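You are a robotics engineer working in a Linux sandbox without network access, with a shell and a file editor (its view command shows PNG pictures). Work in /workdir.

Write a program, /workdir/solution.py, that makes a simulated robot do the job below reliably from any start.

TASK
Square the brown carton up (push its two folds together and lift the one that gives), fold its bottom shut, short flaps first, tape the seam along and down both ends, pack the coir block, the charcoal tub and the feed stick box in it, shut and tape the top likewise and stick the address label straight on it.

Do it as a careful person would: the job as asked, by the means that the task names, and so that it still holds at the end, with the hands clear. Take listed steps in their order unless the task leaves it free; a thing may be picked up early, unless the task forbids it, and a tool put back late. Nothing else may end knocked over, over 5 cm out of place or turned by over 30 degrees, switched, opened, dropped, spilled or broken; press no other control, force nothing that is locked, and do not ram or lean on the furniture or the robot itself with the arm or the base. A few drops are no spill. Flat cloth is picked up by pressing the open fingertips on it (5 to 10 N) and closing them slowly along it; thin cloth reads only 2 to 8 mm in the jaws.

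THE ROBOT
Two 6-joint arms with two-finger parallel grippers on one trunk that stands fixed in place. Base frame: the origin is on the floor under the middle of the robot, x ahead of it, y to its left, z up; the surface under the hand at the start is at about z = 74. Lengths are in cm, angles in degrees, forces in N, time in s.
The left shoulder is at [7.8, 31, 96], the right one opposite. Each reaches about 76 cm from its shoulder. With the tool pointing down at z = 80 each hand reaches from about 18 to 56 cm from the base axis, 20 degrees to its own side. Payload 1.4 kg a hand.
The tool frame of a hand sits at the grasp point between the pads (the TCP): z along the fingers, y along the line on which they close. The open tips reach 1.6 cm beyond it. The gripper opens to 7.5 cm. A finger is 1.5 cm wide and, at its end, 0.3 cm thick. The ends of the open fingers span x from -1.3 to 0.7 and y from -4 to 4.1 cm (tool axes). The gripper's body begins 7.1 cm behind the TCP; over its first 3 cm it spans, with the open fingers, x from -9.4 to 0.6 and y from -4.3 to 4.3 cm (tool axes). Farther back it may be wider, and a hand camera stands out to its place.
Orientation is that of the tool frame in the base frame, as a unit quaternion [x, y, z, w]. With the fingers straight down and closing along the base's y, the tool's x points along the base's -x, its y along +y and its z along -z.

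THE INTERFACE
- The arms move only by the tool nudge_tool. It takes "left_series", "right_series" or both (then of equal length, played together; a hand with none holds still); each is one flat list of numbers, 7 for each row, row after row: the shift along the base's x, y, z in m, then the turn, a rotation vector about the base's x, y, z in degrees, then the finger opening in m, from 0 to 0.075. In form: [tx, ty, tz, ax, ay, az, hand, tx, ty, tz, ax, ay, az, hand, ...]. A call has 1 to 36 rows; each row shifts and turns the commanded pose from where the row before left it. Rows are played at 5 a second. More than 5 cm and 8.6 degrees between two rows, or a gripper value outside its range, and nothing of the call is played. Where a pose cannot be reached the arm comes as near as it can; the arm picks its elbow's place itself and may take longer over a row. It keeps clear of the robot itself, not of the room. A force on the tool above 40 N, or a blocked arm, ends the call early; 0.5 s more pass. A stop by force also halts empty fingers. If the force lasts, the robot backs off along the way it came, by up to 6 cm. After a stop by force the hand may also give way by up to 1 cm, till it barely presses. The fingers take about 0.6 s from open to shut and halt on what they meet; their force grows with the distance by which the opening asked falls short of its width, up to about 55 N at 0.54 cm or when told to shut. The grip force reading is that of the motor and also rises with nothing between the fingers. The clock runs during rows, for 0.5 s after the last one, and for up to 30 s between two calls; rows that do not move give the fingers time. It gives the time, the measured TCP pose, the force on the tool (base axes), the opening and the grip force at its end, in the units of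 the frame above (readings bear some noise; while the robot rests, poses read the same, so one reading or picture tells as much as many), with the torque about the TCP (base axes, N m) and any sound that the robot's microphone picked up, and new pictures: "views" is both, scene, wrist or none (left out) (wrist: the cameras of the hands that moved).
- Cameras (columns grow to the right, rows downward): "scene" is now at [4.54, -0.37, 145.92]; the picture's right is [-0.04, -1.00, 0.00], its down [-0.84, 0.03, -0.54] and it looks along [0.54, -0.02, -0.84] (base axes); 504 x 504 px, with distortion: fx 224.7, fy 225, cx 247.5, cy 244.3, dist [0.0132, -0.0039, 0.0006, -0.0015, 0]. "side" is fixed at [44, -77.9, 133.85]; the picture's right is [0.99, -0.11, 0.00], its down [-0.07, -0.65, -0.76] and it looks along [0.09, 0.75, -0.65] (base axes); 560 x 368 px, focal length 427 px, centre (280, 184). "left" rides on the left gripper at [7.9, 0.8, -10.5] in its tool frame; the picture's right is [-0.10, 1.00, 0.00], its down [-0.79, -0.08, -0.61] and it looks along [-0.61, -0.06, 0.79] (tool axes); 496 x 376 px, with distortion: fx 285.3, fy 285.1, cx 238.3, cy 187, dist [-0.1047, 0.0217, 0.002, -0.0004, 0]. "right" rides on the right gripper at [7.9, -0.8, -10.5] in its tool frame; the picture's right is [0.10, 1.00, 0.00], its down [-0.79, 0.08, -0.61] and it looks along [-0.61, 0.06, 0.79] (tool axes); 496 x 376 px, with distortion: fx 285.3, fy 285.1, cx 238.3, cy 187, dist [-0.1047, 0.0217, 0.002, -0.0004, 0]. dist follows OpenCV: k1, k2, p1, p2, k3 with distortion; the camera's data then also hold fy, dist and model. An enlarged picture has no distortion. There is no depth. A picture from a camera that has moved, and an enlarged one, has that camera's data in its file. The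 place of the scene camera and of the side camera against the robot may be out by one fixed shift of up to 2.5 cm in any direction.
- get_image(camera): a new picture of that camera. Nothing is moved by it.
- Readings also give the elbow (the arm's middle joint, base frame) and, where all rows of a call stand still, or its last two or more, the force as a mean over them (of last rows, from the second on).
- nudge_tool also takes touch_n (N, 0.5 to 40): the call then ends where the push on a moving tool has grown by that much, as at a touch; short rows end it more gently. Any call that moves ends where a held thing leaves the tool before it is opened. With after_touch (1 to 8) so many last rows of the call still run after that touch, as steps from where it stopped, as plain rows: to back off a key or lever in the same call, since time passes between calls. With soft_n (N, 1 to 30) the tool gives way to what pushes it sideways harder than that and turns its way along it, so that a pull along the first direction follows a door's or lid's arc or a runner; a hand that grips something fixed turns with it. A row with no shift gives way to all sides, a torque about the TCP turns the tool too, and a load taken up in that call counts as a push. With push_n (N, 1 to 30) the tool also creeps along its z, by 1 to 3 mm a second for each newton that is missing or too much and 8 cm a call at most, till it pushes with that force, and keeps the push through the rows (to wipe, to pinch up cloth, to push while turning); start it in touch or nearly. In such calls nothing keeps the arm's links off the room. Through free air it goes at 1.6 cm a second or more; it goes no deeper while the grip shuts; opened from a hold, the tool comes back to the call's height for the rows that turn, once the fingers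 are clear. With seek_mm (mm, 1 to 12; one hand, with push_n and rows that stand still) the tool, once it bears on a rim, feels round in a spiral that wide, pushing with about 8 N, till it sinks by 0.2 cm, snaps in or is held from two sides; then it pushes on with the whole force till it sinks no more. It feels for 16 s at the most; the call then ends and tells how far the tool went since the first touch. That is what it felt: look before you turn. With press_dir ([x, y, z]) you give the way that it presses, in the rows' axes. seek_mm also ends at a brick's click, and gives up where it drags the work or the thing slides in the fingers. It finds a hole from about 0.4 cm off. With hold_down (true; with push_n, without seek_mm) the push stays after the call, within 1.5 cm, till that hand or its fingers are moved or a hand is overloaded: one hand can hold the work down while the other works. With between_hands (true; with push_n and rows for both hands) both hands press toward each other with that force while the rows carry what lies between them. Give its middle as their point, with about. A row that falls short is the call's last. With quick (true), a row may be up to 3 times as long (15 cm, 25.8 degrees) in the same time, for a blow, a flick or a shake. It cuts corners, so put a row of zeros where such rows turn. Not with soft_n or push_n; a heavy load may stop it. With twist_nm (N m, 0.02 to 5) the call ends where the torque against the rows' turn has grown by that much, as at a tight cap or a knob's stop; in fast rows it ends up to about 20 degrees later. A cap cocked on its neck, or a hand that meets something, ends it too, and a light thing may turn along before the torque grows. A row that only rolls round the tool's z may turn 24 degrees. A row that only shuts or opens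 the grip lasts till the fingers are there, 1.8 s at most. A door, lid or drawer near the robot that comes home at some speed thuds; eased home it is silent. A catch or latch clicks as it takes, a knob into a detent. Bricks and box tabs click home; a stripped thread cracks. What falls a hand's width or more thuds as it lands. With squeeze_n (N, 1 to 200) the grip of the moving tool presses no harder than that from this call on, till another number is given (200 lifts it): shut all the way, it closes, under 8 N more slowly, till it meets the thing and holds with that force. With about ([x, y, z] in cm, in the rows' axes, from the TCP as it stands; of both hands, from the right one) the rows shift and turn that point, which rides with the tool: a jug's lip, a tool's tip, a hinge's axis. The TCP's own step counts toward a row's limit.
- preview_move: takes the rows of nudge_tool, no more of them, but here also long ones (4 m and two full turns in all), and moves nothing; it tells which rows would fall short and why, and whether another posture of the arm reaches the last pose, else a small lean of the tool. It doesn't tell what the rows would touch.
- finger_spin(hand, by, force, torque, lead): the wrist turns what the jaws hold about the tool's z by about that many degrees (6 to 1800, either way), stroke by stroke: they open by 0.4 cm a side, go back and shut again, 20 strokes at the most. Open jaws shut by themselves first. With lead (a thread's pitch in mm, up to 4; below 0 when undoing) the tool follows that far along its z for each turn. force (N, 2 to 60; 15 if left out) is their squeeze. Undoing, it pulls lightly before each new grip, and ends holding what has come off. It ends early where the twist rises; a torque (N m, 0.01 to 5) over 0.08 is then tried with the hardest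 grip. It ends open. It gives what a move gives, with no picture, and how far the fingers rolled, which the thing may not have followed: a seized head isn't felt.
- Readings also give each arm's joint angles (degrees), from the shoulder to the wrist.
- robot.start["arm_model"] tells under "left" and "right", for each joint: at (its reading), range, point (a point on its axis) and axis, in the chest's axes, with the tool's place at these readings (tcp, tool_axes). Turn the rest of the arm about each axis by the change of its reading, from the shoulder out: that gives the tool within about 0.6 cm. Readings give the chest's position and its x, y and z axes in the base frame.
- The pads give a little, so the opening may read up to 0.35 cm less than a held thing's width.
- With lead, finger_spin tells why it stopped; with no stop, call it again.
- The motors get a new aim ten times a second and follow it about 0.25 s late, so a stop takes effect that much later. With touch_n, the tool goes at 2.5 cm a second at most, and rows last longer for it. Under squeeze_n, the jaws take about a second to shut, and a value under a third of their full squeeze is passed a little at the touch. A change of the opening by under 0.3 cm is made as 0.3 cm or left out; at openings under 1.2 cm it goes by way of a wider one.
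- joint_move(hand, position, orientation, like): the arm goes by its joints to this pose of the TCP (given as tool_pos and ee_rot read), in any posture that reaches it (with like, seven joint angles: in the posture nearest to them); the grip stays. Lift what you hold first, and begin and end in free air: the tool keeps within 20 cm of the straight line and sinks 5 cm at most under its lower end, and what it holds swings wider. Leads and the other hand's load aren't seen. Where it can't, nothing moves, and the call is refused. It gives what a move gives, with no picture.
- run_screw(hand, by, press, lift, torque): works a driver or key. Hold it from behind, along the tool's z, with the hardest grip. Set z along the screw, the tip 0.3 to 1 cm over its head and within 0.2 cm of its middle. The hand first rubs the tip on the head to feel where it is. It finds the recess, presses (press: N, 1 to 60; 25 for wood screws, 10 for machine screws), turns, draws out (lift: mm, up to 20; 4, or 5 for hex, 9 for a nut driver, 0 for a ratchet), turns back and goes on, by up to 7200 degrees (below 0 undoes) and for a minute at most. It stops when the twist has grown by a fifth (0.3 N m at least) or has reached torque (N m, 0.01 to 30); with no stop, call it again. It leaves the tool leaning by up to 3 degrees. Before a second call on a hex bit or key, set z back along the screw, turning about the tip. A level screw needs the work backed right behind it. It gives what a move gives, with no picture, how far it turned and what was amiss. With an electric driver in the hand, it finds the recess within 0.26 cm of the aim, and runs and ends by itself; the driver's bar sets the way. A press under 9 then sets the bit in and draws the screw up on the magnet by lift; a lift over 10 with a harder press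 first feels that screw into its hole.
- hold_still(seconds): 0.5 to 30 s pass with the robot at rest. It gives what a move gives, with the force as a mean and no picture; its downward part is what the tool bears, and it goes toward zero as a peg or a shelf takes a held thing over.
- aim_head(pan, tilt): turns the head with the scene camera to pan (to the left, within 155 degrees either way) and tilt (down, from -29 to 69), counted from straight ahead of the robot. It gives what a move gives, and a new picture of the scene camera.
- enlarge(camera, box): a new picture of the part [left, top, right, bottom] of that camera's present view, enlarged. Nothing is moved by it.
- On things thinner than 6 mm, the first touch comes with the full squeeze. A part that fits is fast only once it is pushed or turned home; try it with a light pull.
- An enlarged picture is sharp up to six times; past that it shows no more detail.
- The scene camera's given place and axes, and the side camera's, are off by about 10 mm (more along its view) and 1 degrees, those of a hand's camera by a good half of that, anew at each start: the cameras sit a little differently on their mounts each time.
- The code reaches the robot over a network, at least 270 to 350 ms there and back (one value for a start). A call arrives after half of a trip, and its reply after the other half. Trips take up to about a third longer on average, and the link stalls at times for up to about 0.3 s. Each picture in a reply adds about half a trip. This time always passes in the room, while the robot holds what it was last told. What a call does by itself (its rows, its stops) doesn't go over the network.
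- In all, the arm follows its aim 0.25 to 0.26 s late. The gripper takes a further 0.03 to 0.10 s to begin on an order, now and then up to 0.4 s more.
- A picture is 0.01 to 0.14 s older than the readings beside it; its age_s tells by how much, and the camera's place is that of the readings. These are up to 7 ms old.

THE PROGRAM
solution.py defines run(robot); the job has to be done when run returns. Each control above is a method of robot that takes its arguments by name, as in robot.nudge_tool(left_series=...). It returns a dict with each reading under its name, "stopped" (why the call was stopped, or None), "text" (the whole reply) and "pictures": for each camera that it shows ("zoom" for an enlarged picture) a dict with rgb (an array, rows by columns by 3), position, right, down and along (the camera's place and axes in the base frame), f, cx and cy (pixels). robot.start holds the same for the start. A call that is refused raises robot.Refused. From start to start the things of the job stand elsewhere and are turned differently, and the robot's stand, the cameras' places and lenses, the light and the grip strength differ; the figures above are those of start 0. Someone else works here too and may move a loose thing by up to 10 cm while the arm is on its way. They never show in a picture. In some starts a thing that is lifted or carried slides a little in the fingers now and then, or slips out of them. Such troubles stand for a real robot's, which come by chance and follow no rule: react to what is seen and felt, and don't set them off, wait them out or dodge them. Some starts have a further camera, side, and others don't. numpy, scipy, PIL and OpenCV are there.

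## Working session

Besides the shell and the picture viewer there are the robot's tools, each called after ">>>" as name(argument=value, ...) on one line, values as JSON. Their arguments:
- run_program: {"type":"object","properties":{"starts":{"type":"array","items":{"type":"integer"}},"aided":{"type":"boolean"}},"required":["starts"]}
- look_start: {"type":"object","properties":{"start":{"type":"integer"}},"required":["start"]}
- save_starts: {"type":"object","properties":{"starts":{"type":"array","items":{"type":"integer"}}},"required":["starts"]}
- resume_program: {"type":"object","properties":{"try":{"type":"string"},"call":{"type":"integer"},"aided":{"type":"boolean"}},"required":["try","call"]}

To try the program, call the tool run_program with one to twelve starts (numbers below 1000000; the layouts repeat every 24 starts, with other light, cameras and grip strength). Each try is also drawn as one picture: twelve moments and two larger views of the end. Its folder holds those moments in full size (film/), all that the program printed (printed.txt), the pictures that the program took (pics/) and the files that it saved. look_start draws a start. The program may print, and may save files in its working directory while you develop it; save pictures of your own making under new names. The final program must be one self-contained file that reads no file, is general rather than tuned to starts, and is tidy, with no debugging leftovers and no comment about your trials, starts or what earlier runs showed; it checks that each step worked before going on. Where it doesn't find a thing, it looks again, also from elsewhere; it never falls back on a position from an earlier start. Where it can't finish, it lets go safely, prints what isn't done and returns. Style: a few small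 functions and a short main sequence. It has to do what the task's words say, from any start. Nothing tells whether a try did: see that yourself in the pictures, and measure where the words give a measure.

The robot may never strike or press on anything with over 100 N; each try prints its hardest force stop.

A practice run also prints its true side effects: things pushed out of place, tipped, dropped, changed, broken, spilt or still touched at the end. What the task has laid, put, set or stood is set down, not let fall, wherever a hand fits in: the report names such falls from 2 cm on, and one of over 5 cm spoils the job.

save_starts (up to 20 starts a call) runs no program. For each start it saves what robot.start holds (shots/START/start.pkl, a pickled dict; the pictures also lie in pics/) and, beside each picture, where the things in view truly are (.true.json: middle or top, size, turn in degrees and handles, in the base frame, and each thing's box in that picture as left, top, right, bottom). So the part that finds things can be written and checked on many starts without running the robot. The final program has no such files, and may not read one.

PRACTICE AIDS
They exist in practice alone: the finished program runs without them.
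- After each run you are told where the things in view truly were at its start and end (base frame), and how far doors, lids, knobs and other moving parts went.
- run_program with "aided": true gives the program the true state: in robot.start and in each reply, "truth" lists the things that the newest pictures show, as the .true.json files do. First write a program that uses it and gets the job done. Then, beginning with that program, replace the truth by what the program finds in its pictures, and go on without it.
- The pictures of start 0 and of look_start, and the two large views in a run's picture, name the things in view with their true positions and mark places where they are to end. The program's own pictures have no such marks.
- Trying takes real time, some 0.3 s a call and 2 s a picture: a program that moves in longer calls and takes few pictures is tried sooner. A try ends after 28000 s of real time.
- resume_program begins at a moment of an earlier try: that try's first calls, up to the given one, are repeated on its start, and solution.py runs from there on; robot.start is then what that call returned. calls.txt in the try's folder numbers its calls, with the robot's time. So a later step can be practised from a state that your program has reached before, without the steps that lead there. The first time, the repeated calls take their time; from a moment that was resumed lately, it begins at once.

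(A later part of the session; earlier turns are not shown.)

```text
truly, at the start (base frame, cm): coir block middle [27.7, 9.2, 75.8], turned -64.0 degrees; brown carton inside top [25.0, -18.1, 81.8], turned -80.0 degrees; charcoal tub middle [43.9, 0.4, 76.8], turned 34.0 degrees; feed stick box middle [40.2, 11.3, 75.5], turned 119.0 degrees; address label middle [53.6, 7.9, 81.5], turned -96.0 degrees; brown carton left wall middle [28.8, -13.9, 74.8], turned to 2.0 degrees (shut 90.0, open 0.0); brown carton left bottom flap middle [20.5, -15.3, 74.8], turned to 0.0 degrees (shut 90.0, open 0.0); brown carton front bottom flap middle [20.7, -18.8, 74.2], turned to 0.0 degrees (shut 90.0, open 0.0); brown carton left top flap middle [37.2, -12.5, 74.8], turned to 0.0 degrees (shut 90.0, open 0.0); brown carton front top flap middle [38.2, -15.9, 74.2], turned to 0.0 degrees (shut 90.0, open 0.0); brown carton back wall middle [31.9, -32.2, 75.1], turned to 178.0 degrees (shut 90.0, open 0.0); brown carton back bottom flap middle [23.1, -33.6, 75.1], turned to 0.0 degrees (shut 90.0, open 0.0); brown carton back top flap middle [40.7, -30.7, 75.1], turned to 0.0 degrees (shut 90.0, open 0.0)
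truly, at the end (base frame, cm): brown carton middle [49.0, -18.6, 79.2], turned -57.0 degrees; coir block middle [47.0, -21.1, 76.5], turned 122.0 degrees; brown carton inside top [42.6, -22.7, 74.8], turned -57.0 degrees; charcoal tub middle [41.2, -22.6, 77.1], turned -174.0 degrees; feed stick box middle [44.6, -28.8, 76.2], turned 121.0 degrees; address label middle [44.9, -21.3, 84.5], turned -147.0 degrees; green tape gun middle [39.7, -53.0, 76.9], turned -3.0 degrees; brown carton back wall middle [36.1, -26.9, 79.2], turned to 90.1 degrees (shut 90.0, open 0.0); brown carton back top flap middle [39.3, -24.8, 84.3], turned to 90.3 degrees (shut 90.0, open 0.0); brown carton right top flap middle [46.5, -28.9, 83.9], turned to 90.0 degrees (shut 90.0, open 0.0); brown carton right wall middle [48.6, -32.2, 79.2], turned to 89.9 degrees (shut 90.0, open 0.0)
truly, parts that move: brown carton left wall turns from 90 (shut) to 0 (open) degrees: 2 at the start, 2 to 135 on the way, 89.9 at the end; brown carton left bottom flap turns from 90 (shut) to 0 (open) degrees: 0 at the start, -0.4 to 147.4 on the way, 89.7 at the end; brown carton front bottom flap turns from 90 (shut) to 0 (open) degrees: 0 at the start, -3.4 to 90.4 on the way, 90 at the end; brown carton left top flap turns from 90 (shut) to 0 (open) degrees: 0 at the start, 0 to 150 on the way, 91 at the end; brown carton front top flap turns from 90 (shut) to 0 (open) degrees: 0 at the start, -1.1 to 90.4 on the way, 90.3 at the end; brown carton back wall turns from 90 (shut) to 0 (open) degrees: 178 at the start, 45 to 178 on the way, 90.1 at the end; brown carton back bottom flap turns from 90 (shut) to 0 (open) degrees: 0 at the start, -18.5 to 90.3 on the way, 90 at the end; brown carton back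 top flap turns from 90 (shut) to 0 (open) degrees: 0 at the start, -3.2 to 90.4 on the way, 90.3 at the end
step 16 ok troubles 0 real 3971

start 110: the program ran to its end; ended at 1873 s after 595 calls; force stops 0; side effects: swap gun is still touched; picture: runs/092_start110/film.png
truly, at the start (base frame, cm): brown carton middle [38.9, -15.9, 74.2], turned -70.0 degrees; coir block middle [31.7, 2.8, 75.8], turned 160.0 degrees; brown carton inside top [34.7, -17.4, 81.8], turned -70.0 degrees; charcoal tub middle [32.5, 16.0, 76.8], turned 10.0 degrees; feed stick box middle [45.1, 11.5, 75.5], turned -94.0 degrees; address label middle [57.8, 9.8, 81.5], turned -88.0 degrees; brown carton left bottom flap middle [29.7, -15.5, 74.8], turned to 0.0 degrees (shut 90.0, open 0.0); brown carton front bottom flap middle [30.6, -18.9, 74.2], turned to 0.0 degrees (shut 90.0, open 0.0); brown carton left wall middle [37.7, -12.6, 74.8], turned to 2.0 degrees (shut 90.0, open 0.0); brown carton left top flap middle [45.7, -9.6, 74.8], turned to 0.0 degrees (shut 90.0, open 0.0); brown carton back bottom flap middle [35.7, -33.0, 75.1], turned to 0.0 degrees (shut 90.0, open 0.0); brown carton back wall middle [44.1, -29.9, 75.1], turned to 178.0 degrees (shut 90.0, open 0.0); brown carton front top flap middle [47.2, -12.8, 74.2], turned to 0.0 degrees (shut 90.0, open 0.0); label feeder middle [60.4, 9.9, 77.7], turned -88.0 degrees; brown carton right bottom flap middle [37.3, -36.2, 74.4], turned to -0.0 degrees (shut 90.0, open 0.0); brown carton back top flap middle [52.4, -26.9, 75.1], turned to 0.0 degrees (shut 90.0, open 0.0)
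truly, at the end (base frame, cm): brown carton middle [36.9, -25.6, 86.6], turned -53.0 degrees; coir block middle [31.7, 2.8, 75.8], turned 160.0 degrees; brown carton inside top [43.1, -21.0, 91.1], turned -53.0 degrees; charcoal tub middle [32.5, 16.0, 76.8], turned 10.0 degrees; feed stick box middle [45.1, 11.5, 75.5], turned -94.0 degrees; address label middle [57.8, 9.8, 81.5], turned -88.0 degrees; green tape gun middle [56.7, -42.4, 96.2], turned 125.0 degrees; brown carton left wall middle [36.6, -12.3, 86.6], turned to 87.4 degrees (shut 90.0, open 0.0); brown carton left top flap middle [36.6, -12.3, 78.2], turned to -0.0 degrees (shut 90.0, open 0.0); brown carton left bottom flap middle [38.8, -15.5, 91.4], turned to 88.8 degrees (shut 90.0, open 0.0); brown carton right bottom flap middle [47.8, -27.1, 91.3], turned to 90.4 degrees (shut 90.0, open 0.0); brown carton back wall middle [49.6, -17.0, 86.6], turned to 92.6 degrees (shut 90.0, open 0.0); brown carton front bottom flap middle [39.4, -23.8, 94.0], turned to 53.3 degrees (shut 90.0, open 0.0); brown carton front top flap middle [37.0, -25.6, 77.8], turned to 0.9 degrees (shut 90.0, open 0.0); brown carton back bottom flap middle [47.3, -18.7, 94.2], turned to 49.1 degrees (shut 90.0, open 0.0); brown carton back top flap middle [49.6, -17.0, 77.8], turned to 0.5 degrees (shut 90.0, open 0.0)
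truly, parts that move: brown carton left bottom flap turns from 90 (shut) to 0 (open) degrees: 0 at the start, -2.5 to 147.1 on the way, 88.8 at the end; brown carton front bottom flap turns from 90 (shut) to 0 (open) degrees: 0 at the start, -1.4 to 90.4 on the way, 53.3 at the end; brown carton left wall turns from 90 (shut) to 0 (open) degrees: 2 at the start, 2 to 135 on the way, 87.4 at the end; brown carton left top flap turns from 90 (shut) to 0 (open) degrees: 0 at the start, 0 to 0 on the way, -0 at the end; brown carton back bottom flap turns from 90 (shut) to 0 (open) degrees: 0 at the start, -19.6 to 90.4 on the way, 49.1 at the end; brown carton back wall turns from 90 (shut) to 0 (open) degrees: 178 at the start, 45 to 178 on the way, 92.6 at the end; brown carton front top flap turns from 90 (shut) to 0 (open) degrees: 0 at the start, -2.3 to 2.8 on the way, 0.9 at the end; brown carton right bottom flap turns from 90 (shut) to 0 (open) degrees: -0 at the start, -6.3 to 149.4 on the way, 90.4 at the end
step 6 FAILED Failed('gave up') troubles 10 real 4011

start 111: the program ran to its end; ended at 1997 s after 628 calls; force stops 0; side effects: none; picture: runs/092_start111/film.png
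truly, at the start (base frame, cm): brown carton middle [43.0, -9.5, 74.2], turned -90.0 degrees; coir block middle [34.0, 8.0, 75.8], turned -2.0 degrees; brown carton inside top [38.5, -9.5, 81.8], turned -90.0 degrees; charcoal tub middle [30.6, 17.8, 76.8], turned 121.0 degrees; feed stick box middle [45.0, 12.5, 75.5], turned -94.0 degrees; address label middle [54.5, 12.0, 81.5], turned -90.0 degrees; brown carton front bottom flap middle [34.1, -9.5, 74.2], turned to 0.0 degrees (shut 90.0, open 0.0); brown carton left bottom flap middle [34.5, -6.0, 74.8], turned to 0.0 degrees (shut 90.0, open 0.0); brown carton back bottom flap middle [34.1, -24.5, 75.1], turned to 0.0 degrees (shut 90.0, open 0.0); brown carton left wall middle [43.0, -6.0, 74.8], turned to 2.0 degrees (shut 90.0, open 0.0); brown carton right bottom flap middle [34.5, -28.0, 74.4], turned to -0.0 degrees (shut 90.0, open 0.0); brown carton back wall middle [43.0, -24.5, 75.1], turned to 178.0 degrees (shut 90.0, open 0.0); brown carton right wall middle [43.0, -28.0, 74.4], turned to 2.0 degrees (shut 90.0, open 0.0); brown carton left top flap middle [51.5, -6.0, 74.8], turned to 0.0 degrees (shut 90.0, open 0.0); brown carton front top flap middle [51.9, -9.5, 74.2], turned to 0.0 degrees (shut 90.0, open 0.0); brown carton back top flap middle [51.9, -24.5, 75.1], turned to 0.0 degrees (shut 90.0, open 0.0)
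truly, at the end (base frame, cm): brown carton middle [50.2, -16.0, 79.2], turned -60.0 degrees; coir block middle [47.8, -17.9, 76.5], turned -63.0 degrees; brown carton inside top [43.5, -19.8, 74.8], turned -60.0 degrees; charcoal tub middle [42.1, -19.8, 77.1], turned -4.0 degrees; feed stick box middle [45.4, -26.4, 76.2], turned 119.0 degrees; address label middle [46.0, -18.7, 84.5], turned -151.0 degrees; green tape gun middle [43.4, -45.4, 76.9], turned 3.0 degrees; brown carton back wall middle [37.2, -24.2, 79.2], turned to 92.5 degrees (shut 90.0, open 0.0); brown carton back top flap middle [40.5, -22.3, 84.3], turned to 90.2 degrees (shut 90.0, open 0.0); brown carton right top flap middle [47.2, -26.5, 83.9], turned to 90.1 degrees (shut 90.0, open 0.0); brown carton right wall middle [49.2, -29.8, 79.2], turned to 87.5 degrees (shut 90.0, open 0.0)
truly, parts that move: brown carton front bottom flap turns from 90 (shut) to 0 (open) degrees: 0 at the start, -3.2 to 90.4 on the way, 90 at the end; brown carton left bottom flap turns from 90 (shut) to 0 (open) degrees: 0 at the start, 0 to 146.6 on the way, 89.7 at the end; brown carton back bottom flap turns from 90 (shut) to 0 (open) degrees: 0 at the start, -16.6 to 90.3 on the way, 90 at the end; brown carton left wall turns from 90 (shut) to 0 (open) degrees: 2 at the start, 2 to 135 on the way, 87.5 at the end; brown carton right bottom flap turns from 90 (shut) to 0 (open) degrees: -0 at the start, -1.1 to 150.9 on the way, 89.7 at the end; brown carton back wall turns from 90 (shut) to 0 (open) degrees: 178 at the start, 45 to 178 on the way, 92.5 at the end; brown carton right wall turns from 90 (shut) to 0 (open) degrees: 2 at the start, 2 to 135 on the way, 87.5 at the end; brown carton left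 top flap turns from 90 (shut) to 0 (open) degrees: 0 at the start, 0 to 151.3 on the way, 91.6 at the end
step 16 ok troubles 0 real 4108

start 112: the program ran to its end; ended at 2005 s after 623 calls; force stops 0; side effects: none; picture: runs/092_start112/film.png
truly, at the start (base frame, cm): coir block middle [46.0, 2.6, 75.8], turned 176.0 degrees; brown carton inside top [44.4, -16.8, 81.8], turned -80.0 degrees; charcoal tub middle [43.9, 12.5, 76.8], turned 49.0 degrees; feed stick box middle [56.4, 12.0, 75.5], turned 99.0 degrees; address label middle [66.7, 5.4, 81.5], turned -97.0 degrees; brown carton front bottom flap middle [40.1, -17.6, 74.2], turned to 0.0 degrees (shut 90.0, open 0.0); brown carton left bottom flap middle [39.8, -14.1, 74.8], turned to 0.0 degrees (shut 90.0, open 0.0); brown carton back bottom flap middle [42.8, -32.3, 75.1], turned to 0.0 degrees (shut 90.0, open 0.0); brown carton right bottom flap middle [43.8, -35.7, 74.4], turned to -0.0 degrees (shut 90.0, open 0.0); brown carton left wall middle [48.2, -12.5, 74.8], turned to 2.0 degrees (shut 90.0, open 0.0); brown carton back wall middle [51.5, -30.7, 75.1], turned to 178.0 degrees (shut 90.0, open 0.0); brown carton right wall middle [52.2, -34.2, 74.4], turned to 2.0 degrees (shut 90.0, open 0.0); brown carton left top flap middle [56.5, -11.0, 74.8], turned to 0.0 degrees (shut 90.0, open 0.0); brown carton front top flap middle [57.6, -14.4, 74.2], turned to 0.0 degrees (shut 90.0, open 0.0); brown carton back top flap middle [60.3, -29.1, 75.1], turned to 0.0 degrees (shut 90.0, open 0.0); green tape gun middle [54.7, -48.6, 76.9], turned 19.0 degrees
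truly, at the end (base frame, cm): brown carton middle [53.8, -18.2, 79.2], turned -56.0 degrees; coir block middle [51.6, -20.1, 76.5], turned 123.0 degrees; brown carton inside top [47.4, -22.4, 74.8], turned -56.0 degrees; charcoal tub middle [45.8, -22.6, 77.1], turned 54.0 degrees; feed stick box middle [49.5, -28.7, 76.2], turned 123.0 degrees; address label middle [50.5, -20.6, 84.5], turned -146.0 degrees; brown carton back wall middle [41.2, -27.0, 79.2], turned to 91.6 degrees (shut 90.0, open 0.0); green tape gun middle [53.7, -49.1, 76.9], turned 18.0 degrees
truly, parts that move: brown carton front bottom flap turns from 90 (shut) to 0 (open) degrees: 0 at the start, -4.7 to 90.4 on the way, 90 at the end; brown carton left bottom flap turns from 90 (shut) to 0 (open) degrees: 0 at the start, -0.8 to 147.9 on the way, 89.7 at the end; brown carton back bottom flap turns from 90 (shut) to 0 (open) degrees: 0 at the start, -17.8 to 90.4 on the way, 90 at the end; brown carton right bottom flap turns from 90 (shut) to 0 (open) degrees: -0 at the start, -0.4 to 149.7 on the way, 89.7 at the end; brown carton left wall turns from 90 (shut) to 0 (open) degrees: 2 at the start, 2 to 135 on the way, 88.4 at the end; brown carton back wall turns from 90 (shut) to 0 (open) degrees: 178 at the start, 45 to 178 on the way, 91.6 at the end; brown carton right wall turns from 90 (shut) to 0 (open) degrees: 2 at the start, 2 to 135 on the way, 88.4 at the end; brown carton left top flap turns from 90 (shut) to 0 (open) degrees: 0 at the start, 0 to 146.6 on the way, 90 at the end
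step 16 ok troubles 0 real 4133

start 113: the program ran to its end; ended at 1966 s after 619 calls; force stops 0; side effects: none; picture: runs/092_start113/film.png
truly, at the start (base frame, cm): brown carton middle [33.4, -8.2, 74.2], turned -115.0 degrees; coir block middle [24.4, 11.3, 75.8], turned -155.0 degrees; brown carton inside top [29.4, -6.3, 81.8], turned -115.0 degrees; charcoal tub middle [22.7, 22.4, 76.8], turned -88.0 degrees; feed stick box middle [34.4, 12.4, 75.5], turned 88.0 degrees; address label middle [44.6, 15.0, 81.5], turned -68.0 degrees; label feeder middle [47.0, 15.9, 77.7], turned -68.0 degrees; brown carton front bottom flap middle [25.4, -4.4, 74.2], turned to 0.0 degrees (shut 90.0, open 0.0); brown carton left bottom flap middle [27.3, -1.4, 74.8], turned to 0.0 degrees (shut 90.0, open 0.0); brown carton left wall middle [34.9, -5.0, 74.8], turned to 2.0 degrees (shut 90.0, open 0.0); brown carton back bottom flap middle [19.0, -18.0, 75.1], turned to 0.0 degrees (shut 90.0, open 0.0); brown carton back wall middle [27.1, -21.8, 75.1], turned to 178.0 degrees (shut 90.0, open 0.0); brown carton left top flap middle [42.6, -8.6, 74.8], turned to 0.0 degrees (shut 90.0, open 0.0); brown carton front top flap middle [41.5, -12.0, 74.2], turned to 0.0 degrees (shut 90.0, open 0.0); brown carton right wall middle [25.6, -25.0, 74.4], turned to 2.0 degrees (shut 90.0, open 0.0); brown carton back top flap middle [35.1, -25.5, 75.1], turned to 0.0 degrees (shut 90.0, open 0.0)
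truly, at the end (base frame, cm): brown carton middle [50.0, -16.0, 79.2], turned -59.0 degrees; coir block middle [47.7, -17.8, 76.5], turned -61.0 degrees; brown carton inside top [43.5, -19.9, 74.8], turned -59.0 degrees; charcoal tub middle [41.8, -20.1, 77.1], turned -81.0 degrees; feed stick box middle [45.3, -25.9, 76.2], turned -60.0 degrees; address label middle [45.9, -18.9, 84.5], turned -149.0 degrees; green tape gun middle [31.7, -44.4, 76.9], turned 13.0 degrees; label feeder middle [47.0, 15.9, 77.7], turned -68.0 degrees; brown carton back wall middle [37.1, -24.3, 79.2], turned to 91.8 degrees (shut 90.0, open 0.0); brown carton back top flap middle [40.4, -22.3, 84.3], turned to 90.2 degrees (shut 90.0, open 0.0); brown carton right top flap middle [47.3, -26.5, 83.9], turned to 90.0 degrees (shut 90.0, open 0.0); brown carton right wall middle [49.4, -29.7, 79.2], turned to 88.2 degrees (shut 90.0, open 0.0)
truly, parts that move: brown carton front bottom flap turns from 90 (shut) to 0 (open) degrees: 0 at the start, -4.7 to 90.4 on the way, 90 at the end; brown carton left bottom flap turns from 90 (shut) to 0 (open) degrees: 0 at the start, 0 to 148.7 on the way, 89.7 at the end; brown carton left wall turns from 90 (shut) to 0 (open) degrees: 2 at the start, 2 to 135 on the way, 88.2 at the end; brown carton back bottom flap turns from 90 (shut) to 0 (open) degrees: 0 at the start, -15.6 to 90.3 on the way, 90 at the end; brown carton back wall turns from 90 (shut) to 0 (open) degrees: 178 at the start, 45 to 178 on the way, 91.8 at the end; brown carton left top flap turns from 90 (shut) to 0 (open) degrees: 0 at the start, 0 to 147.8 on the way, 90 at the end; brown carton front top flap turns from 90 (shut) to 0 (open) degrees: 0 at the start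, -0.9 to 90.3 on the way, 90.3 at the end; brown carton right wall turns from 90 (shut) to 0 (open) degrees: 2 at the start, 2 to 135 on the way, 88.2 at the end
solution.py:2522: UserWarning: Optimal rotation is not uniquely or poorly defined for the given sets of vectors.
  R=Rotation.align_vectors(b-b.mean(0),a-a.mean(0))[0].as_matrix(); c.pose=Pose(b.mean(0)-R@a.mean(0),R); c.err=abs(c.pose@a-b).max(); return c
step 16 ok troubles 0 real 4167

start 114: the program ran to its end; ended at 1960 s after 580 calls; force stops 0; side effects: none; picture: runs/092_start114/film.png
truly, at the start (base frame, cm): brown carton middle [42.9, -15.6, 74.2], turned -64.0 degrees; coir block middle [34.7, 2.2, 75.8], turned -24.0 degrees; brown carton inside top [38.9, -17.6, 81.8], turned -64.0 degrees; charcoal tub middle [34.2, 13.3, 76.8], turned -113.0 degrees; feed stick box middle [46.4, 10.5, 75.5], turned -108.0 degrees; address label middle [57.1, 8.7, 81.5], turned -76.0 degrees; brown carton left bottom flap middle [33.7, -16.2, 74.8], turned to 0.0 degrees (shut 90.0, open 0.0); brown carton front bottom flap middle [34.9, -19.5, 74.2], turned to 0.0 degrees (shut 90.0, open 0.0); brown carton left wall middle [41.3, -12.5, 74.8], turned to 2.0 degrees (shut 90.0, open 0.0); brown carton back bottom flap middle [41.5, -33.0, 75.1], turned to 0.0 degrees (shut 90.0, open 0.0); brown carton back wall middle [49.5, -29.1, 75.1], turned to 178.0 degrees (shut 90.0, open 0.0); brown carton left top flap middle [49.0, -8.7, 74.8], turned to 0.0 degrees (shut 90.0, open 0.0); brown carton front top flap middle [50.9, -11.7, 74.2], turned to 0.0 degrees (shut 90.0, open 0.0); brown carton back top flap middle [57.5, -25.1, 75.1], turned to 0.0 degrees (shut 90.0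, open 0.0); label feeder middle [59.6, 9.3, 77.7], turned -76.0 degrees; green tape gun middle [42.9, -51.9, 76.9], turned 5.0 degrees
truly, at the end (base frame, cm): brown carton middle [50.5, -18.3, 79.2], turned -62.0 degrees; coir block middle [48.4, -20.3, 76.5], turned -62.0 degrees; brown carton inside top [43.7, -21.9, 74.8], turned -62.0 degrees; charcoal tub middle [42.7, -21.6, 77.1], turned -118.0 degrees; feed stick box middle [45.7, -28.5, 76.2], turned 118.0 degrees; address label middle [46.7, -20.4, 84.5], turned -151.0 degrees; green tape gun middle [42.4, -52.1, 76.9], turned 4.0 degrees; brown carton back wall middle [37.2, -26.1, 79.2], turned to 92.6 degrees (shut 90.0, open 0.0); brown carton back top flap middle [40.6, -24.3, 84.3], turned to 90.2 degrees (shut 90.0, open 0.0); brown carton right top flap middle [47.1, -28.8, 83.9], turned to 90.0 degrees (shut 90.0, open 0.0); brown carton right wall middle [49.1, -32.1, 79.2], turned to 87.4 degrees (shut 90.0, open 0.0)
truly, parts that move: brown carton left bottom flap turns from 90 (shut) to 0 (open) degrees: 0 at the start, 0 to 148.7 on the way, 89.7 at the end; brown carton front bottom flap turns from 90 (shut) to 0 (open) degrees: 0 at the start, -1.8 to 90.4 on the way, 90 at the end; brown carton left wall turns from 90 (shut) to 0 (open) degrees: 2 at the start, 2 to 135 on the way, 87.4 at the end; brown carton back bottom flap turns from 90 (shut) to 0 (open) degrees: 0 at the start, -18.1 to 90.3 on the way, 90 at the end; brown carton back wall turns from 90 (shut) to 0 (open) degrees: 178 at the start, 45 to 178 on the way, 92.6 at the end; brown carton left top flap turns from 90 (shut) to 0 (open) degrees: 0 at the start, 0 to 148.8 on the way, 90.2 at the end; brown carton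 front top flap turns from 90 (shut) to 0 (open) degrees: 0 at the start, -0.4 to 90.3 on the way, 90.3 at the end; brown carton back top flap turns from 90 (shut) to 0 (open) degrees: 0 at the start, -2.8 to 90.3 on the way, 90.2 at the end
step 16 ok troubles 0 real 4091
```

```bash
cd /workdir; grep -H Trouble runs/092_*/log.txt | cut -c1-220
```

```text
runs/092_start103/log.txt:Trouble: a move was stopped in row 5 (right hand): the held thing left the tool.
runs/092_start104/log.txt:Trouble: a short flap stands too high.
runs/092_start104/log.txt:Trouble: the coir block was not under the hand.
runs/092_start105/log.txt:Trouble: the feed stick box was not under the hand.
runs/092_start106/log.txt:Trouble: a short flap stands too high.
runs/092_start106/log.txt:Trouble: a move was stopped in row 18 (left hand): the force on the tool passed its limit at 44 N (the readings are from after the stop).
runs/092_start106/log.txt:Trouble: a move was stopped in row 18 (left hand): the force on the tool passed its limit at 40 N (the readings are from after the stop).
runs/092_start106/log.txt:Trouble: a move was stopped in row 18 (left hand): the force on the tool passed its limit at 44 N (the readings are from after the stop).
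runs/092_start106/log.txt:Trouble: a move was stopped in row 18 (left hand): the force on the tool passed its limit at 41 N (the readings are from after the stop).
runs/092_start106/log.txt:Trouble: a move was stopped in row 18 (left hand): the force on the tool passed its limit at 40 N (the readings are from after the stop).
runs/092_start106/log.txt:Trouble: a move was stopped in row 18 (left hand): the force on the tool passed its limit at 40 N (the readings are from after the stop).
runs/092_start106/log.txt:Trouble: found no way to clamp the carton.
runs/092_start106/log.txt:Trouble: the left hand did not get where it was sent.
runs/092_start107/log.txt:Trouble: a short flap stands too high.
runs/092_start107/log.txt:Trouble: the tape has a gap.
runs/092_start107/log.txt:Trouble: the tape did not stick on the first wall.
runs/092_start107/log.txt:Trouble: the tape has a gap.
runs/092_start107/log.txt:Trouble: the tape has a gap.
runs/092_start107/log.txt:Trouble: the tape has a gap.
runs/092_start107/log.txt:Trouble: the tape has a gap.
runs/092_start107/log.txt:Trouble: the tape has a gap.
runs/092_start107/log.txt:Trouble: a short flap stands too high.
runs/092_start107/log.txt:Trouble: a short flap stands too high.
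runs/092_start107/log.txt:Trouble: a short flap stands too high.
runs/092_start107/log.txt:Trouble: a short flap stands too high.
runs/092_start107/log.txt:Trouble: a short flap stands too high.
runs/092_start107/log.txt:Trouble: a short flap stands too high.
runs/092_start107/log.txt:Trouble: a short flap stands too high.
runs/092_start107/log.txt:Trouble: a short flap stands too high.
runs/092_start107/log.txt:Trouble: a short flap stands too high.
runs/092_start110/log.txt:Trouble: a short flap stands too high.
runs/092_start110/log.txt:Trouble: the left hand found no hold on the carton.
runs/092_start110/log.txt:Trouble: the left hand found no hold on the carton.
runs/092_start110/log.txt:Trouble: the left hand found no hold on the carton.
runs/092_start110/log.txt:Trouble: the left hand found no hold on the carton.
runs/092_start110/log.txt:Trouble: the left hand found no hold on the carton.
runs/092_start110/log.txt:Trouble: the left hand found no hold on the carton.
runs/092_start110/log.txt:Trouble: the left hand found no hold on the carton.
runs/092_start110/log.txt:Trouble: the tape has a gap.
runs/092_start110/log.txt:Trouble: the left hand found no hold on the carton.
```

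```bash
cd /workdir; cat tmp/lg.sh; tmp/lg.sh 092_start110 5 | cut -c1-220 | head -90
```

```text
#!/bin/bash
# lg.sh RUN_startN [fromstep] : concise log
f=/workdir/runs/$1/log.txt; a=${2:-0}
if [ $a -gt 0 ]; then sed -n "/^-- $((a-1)) /,\$p" $f | grep . > /tmp/lg.txt || cp $f /tmp/lg.txt; else cp $f /tmp/lg.txt; fi
grep -v '^   > \|look_round\|^  File\|^ *[~^]\+$\|Traceback' /tmp/lg.txt | sed 's/roll -\?0 z -\?0.0 //; s/the force on the tool changed by as much.*/touch/' | cut -c1-${W:-175}
-- 4 fold the bottom's short flaps done, call 192, t 626, real 1220
    saw C[ 42.6 -20.2  28.9  90. ] ang 89 bb=-12 lb=78 rb=89 q0.79  err [-0.6  0.7 -1.1 -0.1] ang +1 rb 89/99
    saw C[ 42.1 -20.6  27.9  90. ] ang 89 bb=-14 fb=37 lb=78 rb=89 q0.77  err [-0.5  0.7 -0.7 -0.1] ang +0 
    saw C[ 41.5 -21.1  26.7  90. ] ang 91 bb=27 fb=39 lb=78 rb=89 q0.79  err [-0.6  0.7 -1.   0. ] ang +2 fb 39/34
    saw C[ 41.2 -21.2  28.1  90. ] ang 89 bb=44 fb=50 lb=78 rb=89 q0.73 SEARCHED err [-0.5  0.7 -0.7 -0.1] ang +1 
-- 5 fold the bottom's long flaps done, call 243, t 794, real 1576
    saw C[ 42.7 -20.4  35.6  90. ] ang 89 bb=45 fb=48 lb=78 rb=89 q0.73 SEARCHED err [-0.4  0.6 -1.  -0.1] ang +2 
    locate:1101  tape g P(36.5,-63.7,74.0;33) err [-0.5 -0.7] -2
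    confirm:1143  tape g P(37.4,-63.4,74.0;35) err [ 0.4 -0.4] 0
    confirm:1143  tape g P(37.3,-63.5,74.0;35) err [ 0.3 -0.5] -0
Trouble: the left hand found no hold on the carton.
    locate:1101  tape g P(36.4,-63.7,74.0;33) err [-0.6 -0.6] -2
    saw C[ 42.2 -20.4  36.9  90. ] ang 88 bb=45 fb=48 lb=78 rb=89 q0.74 SEARCHED err [-0.5  0.8 -0.3 -0.3] ang +0 
    locate:1101  tape g P(36.4,-63.8,74.0;34) err [-0.6 -0.7] -1
    confirm:1143  tape g P(37.3,-63.6,74.0;34) err [ 0.3 -0.5] -1
    confirm:1143  tape g P(37.3,-63.6,74.0;34) err [ 0.3 -0.5] -1
Trouble: the left hand found no hold on the carton.
    locate:1101  tape g P(36.4,-64.1,74.0;33) err [-0.5 -0.7] -2
    saw C[ 42.3 -20.4  36.6  90. ] ang 89 bb=45 fb=49 lb=78 rb=89 q0.74 SEARCHED err [-0.4  0.8 -0.5 -0.3] ang +1 
    locate:1101  tape g P(36.4,-64.0,74.0;34) err [-0.5 -0.6] -1
    confirm:1143  tape g P(37.3,-63.9,74.0;34) err [ 0.4 -0.5] -1
    confirm:1143  tape g P(37.4,-63.7,74.0;35) err [ 0.5 -0.3] 0
Trouble: the left hand found no hold on the carton.
    locate:1101  tape g P(36.5,-64.0,74.0;35) err [-0.5 -0.7] -1
    saw C[ 42.3 -20.4  36.1  90. ] ang 89 bb=45 fb=49 lb=78 rb=89 q0.73 SEARCHED err [-0.5  0.7 -0.9 -0. ] ang +2 
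    locate:1101  tape g P(36.5,-64.0,74.0;35) err [-0.5 -0.7] -1
    confirm:1143  tape g P(37.4,-63.7,74.0;36) err [ 0.4 -0.4] -0
    confirm:1143  tape g P(37.3,-63.9,74.0;35) err [ 0.3 -0.6] -1
Trouble: the left hand found no hold on the carton.
    locate:1101  tape g P(36.4,-64.1,74.0;34) err [-0.5 -0.6] -1
    saw C[ 42.2 -20.5  36.6  90. ] ang 89 bb=45 fb=48 lb=78 rb=89 q0.74 SEARCHED err [-0.5  0.7 -0.7 -0.2] ang +2 
    locate:1101  tape g P(36.4,-64.2,74.0;35) err [-0.5 -0.7] -0
    confirm:1143  tape g P(37.3,-64.0,74.0;35) err [ 0.4 -0.5] -0
    confirm:1143  tape g P(37.2,-64.1,74.0;34) err [ 0.3 -0.6] -1
Trouble: the left hand found no hold on the carton.
    locate:1101  tape g P(36.2,-64.3,74.0;33) err [-0.6 -0.7] -2
    saw C[ 42.3 -20.4  36.2  90. ] ang 88 bb=46 fb=48 lb=78 rb=89 q0.74 SEARCHED err [-0.4  0.7 -1.1 -0. ] ang +1 
    locate:1101  tape g P(36.3,-64.3,74.0;33) err [-0.5 -0.7] -2
    confirm:1143  tape g P(37.1,-64.1,74.0;35) err [ 0.3 -0.5] 0
    confirm:1143  tape g P(37.0,-64.0,74.0;36) err [ 0.2 -0.4] 1
Trouble: the left hand found no hold on the carton.
    locate:1101  tape g P(36.3,-64.3,74.0;35) err [-0.5 -0.8] -0
    saw C[ 42.2 -20.5  36.8  90. ] ang 89 bb=46 fb=51 lb=78 rb=89 q0.75 SEARCHED err [-0.5  0.7 -0.3 -0.3] ang +2 
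    locate:1101  tape g P(36.2,-64.2,74.0;34) err [-0.6 -0.7] -1
    confirm:1143  tape g P(37.2,-64.0,74.0;35) err [ 0.4 -0.5] 0
    confirm:1143  tape g P(37.1,-63.8,74.0;37) err [ 0.3 -0.3] 2
Trouble: the left hand found no hold on the carton.
    locate:1101  tape g P(36.4,-63.9,74.0;38) err [-0.4 -0.7] 0
    saw C[ 42.3 -20.5  36.6  90. ] ang 89 bb=45 fb=49 lb=78 rb=89 q0.75 SEARCHED err [-0.4  0.7 -0.7 -0.2] ang +1 
    locate:1101  tape g P(36.3,-63.9,74.0;37) err [-0.5 -0.7] -1
    confirm:1143  tape g P(37.1,-63.7,74.0;38) err [ 0.3 -0.5] -0
    confirm:1143  tape g P(37.0,-63.6,74.0;39) err [ 0.2 -0.4] 1
    bear 1 calls [-5.  5. 31.]
    saw C[ 42.  -20.7  36.8  90. ] ang 87 bb=90 fb=90 lb=78 rb=89 q0.71  err [-0.5  0.6 -0.4  0.1] ang -0 bb 90/49 lb 78/90
    bear 1 calls [-2.  3. 20.]
    strip  . [-0.8] . . r r . . . . . . [-0.2] . [-0.1] . [-0.4] . [-1.1] . [+0.3] . . . . . . . . . | . . . .
    locate:1101  tape g P(35.3,-64.3,74.0;38) err [-0.5 -0.7] -0
    saw C[ 47.3 -17.5  23.   90. ] ang 91 bb=46 fb=51 lb=78 rb=89 q0.67 SEARCHED no truth
    tape seen (True, np.False_)
Trouble: the tape has a gap.
    saw C[ 47.3 -17.4  22.4  90. ] ang 92 bb=47 fb=52 lb=78 rb=89 q0.67 SEARCHED no truth
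    saw C[ 42.9 -20.6  35.8  90. ] ang 89 bb=46 fb=51 lb=78 rb=89 q0.74 SEARCHED err [-0.4  0.7 -0.7 -0.2] ang +2 
    locate:1101  tape g P(35.3,-64.3,74.0;37) err [-0.5 -0.7] -1
    confirm:1143  tape g P(36.2,-64.1,74.0;38) err [ 0.4 -0.5] 0
    confirm:1143  tape g P(36.3,-64.0,74.0;38) err [ 0.5 -0.4] 0
Trouble: the left hand found no hold on the carton.
    elif not attempt(job,globals()[step.__name__],*args): raise Failed('gave up')
sol.Failed: gave up
```

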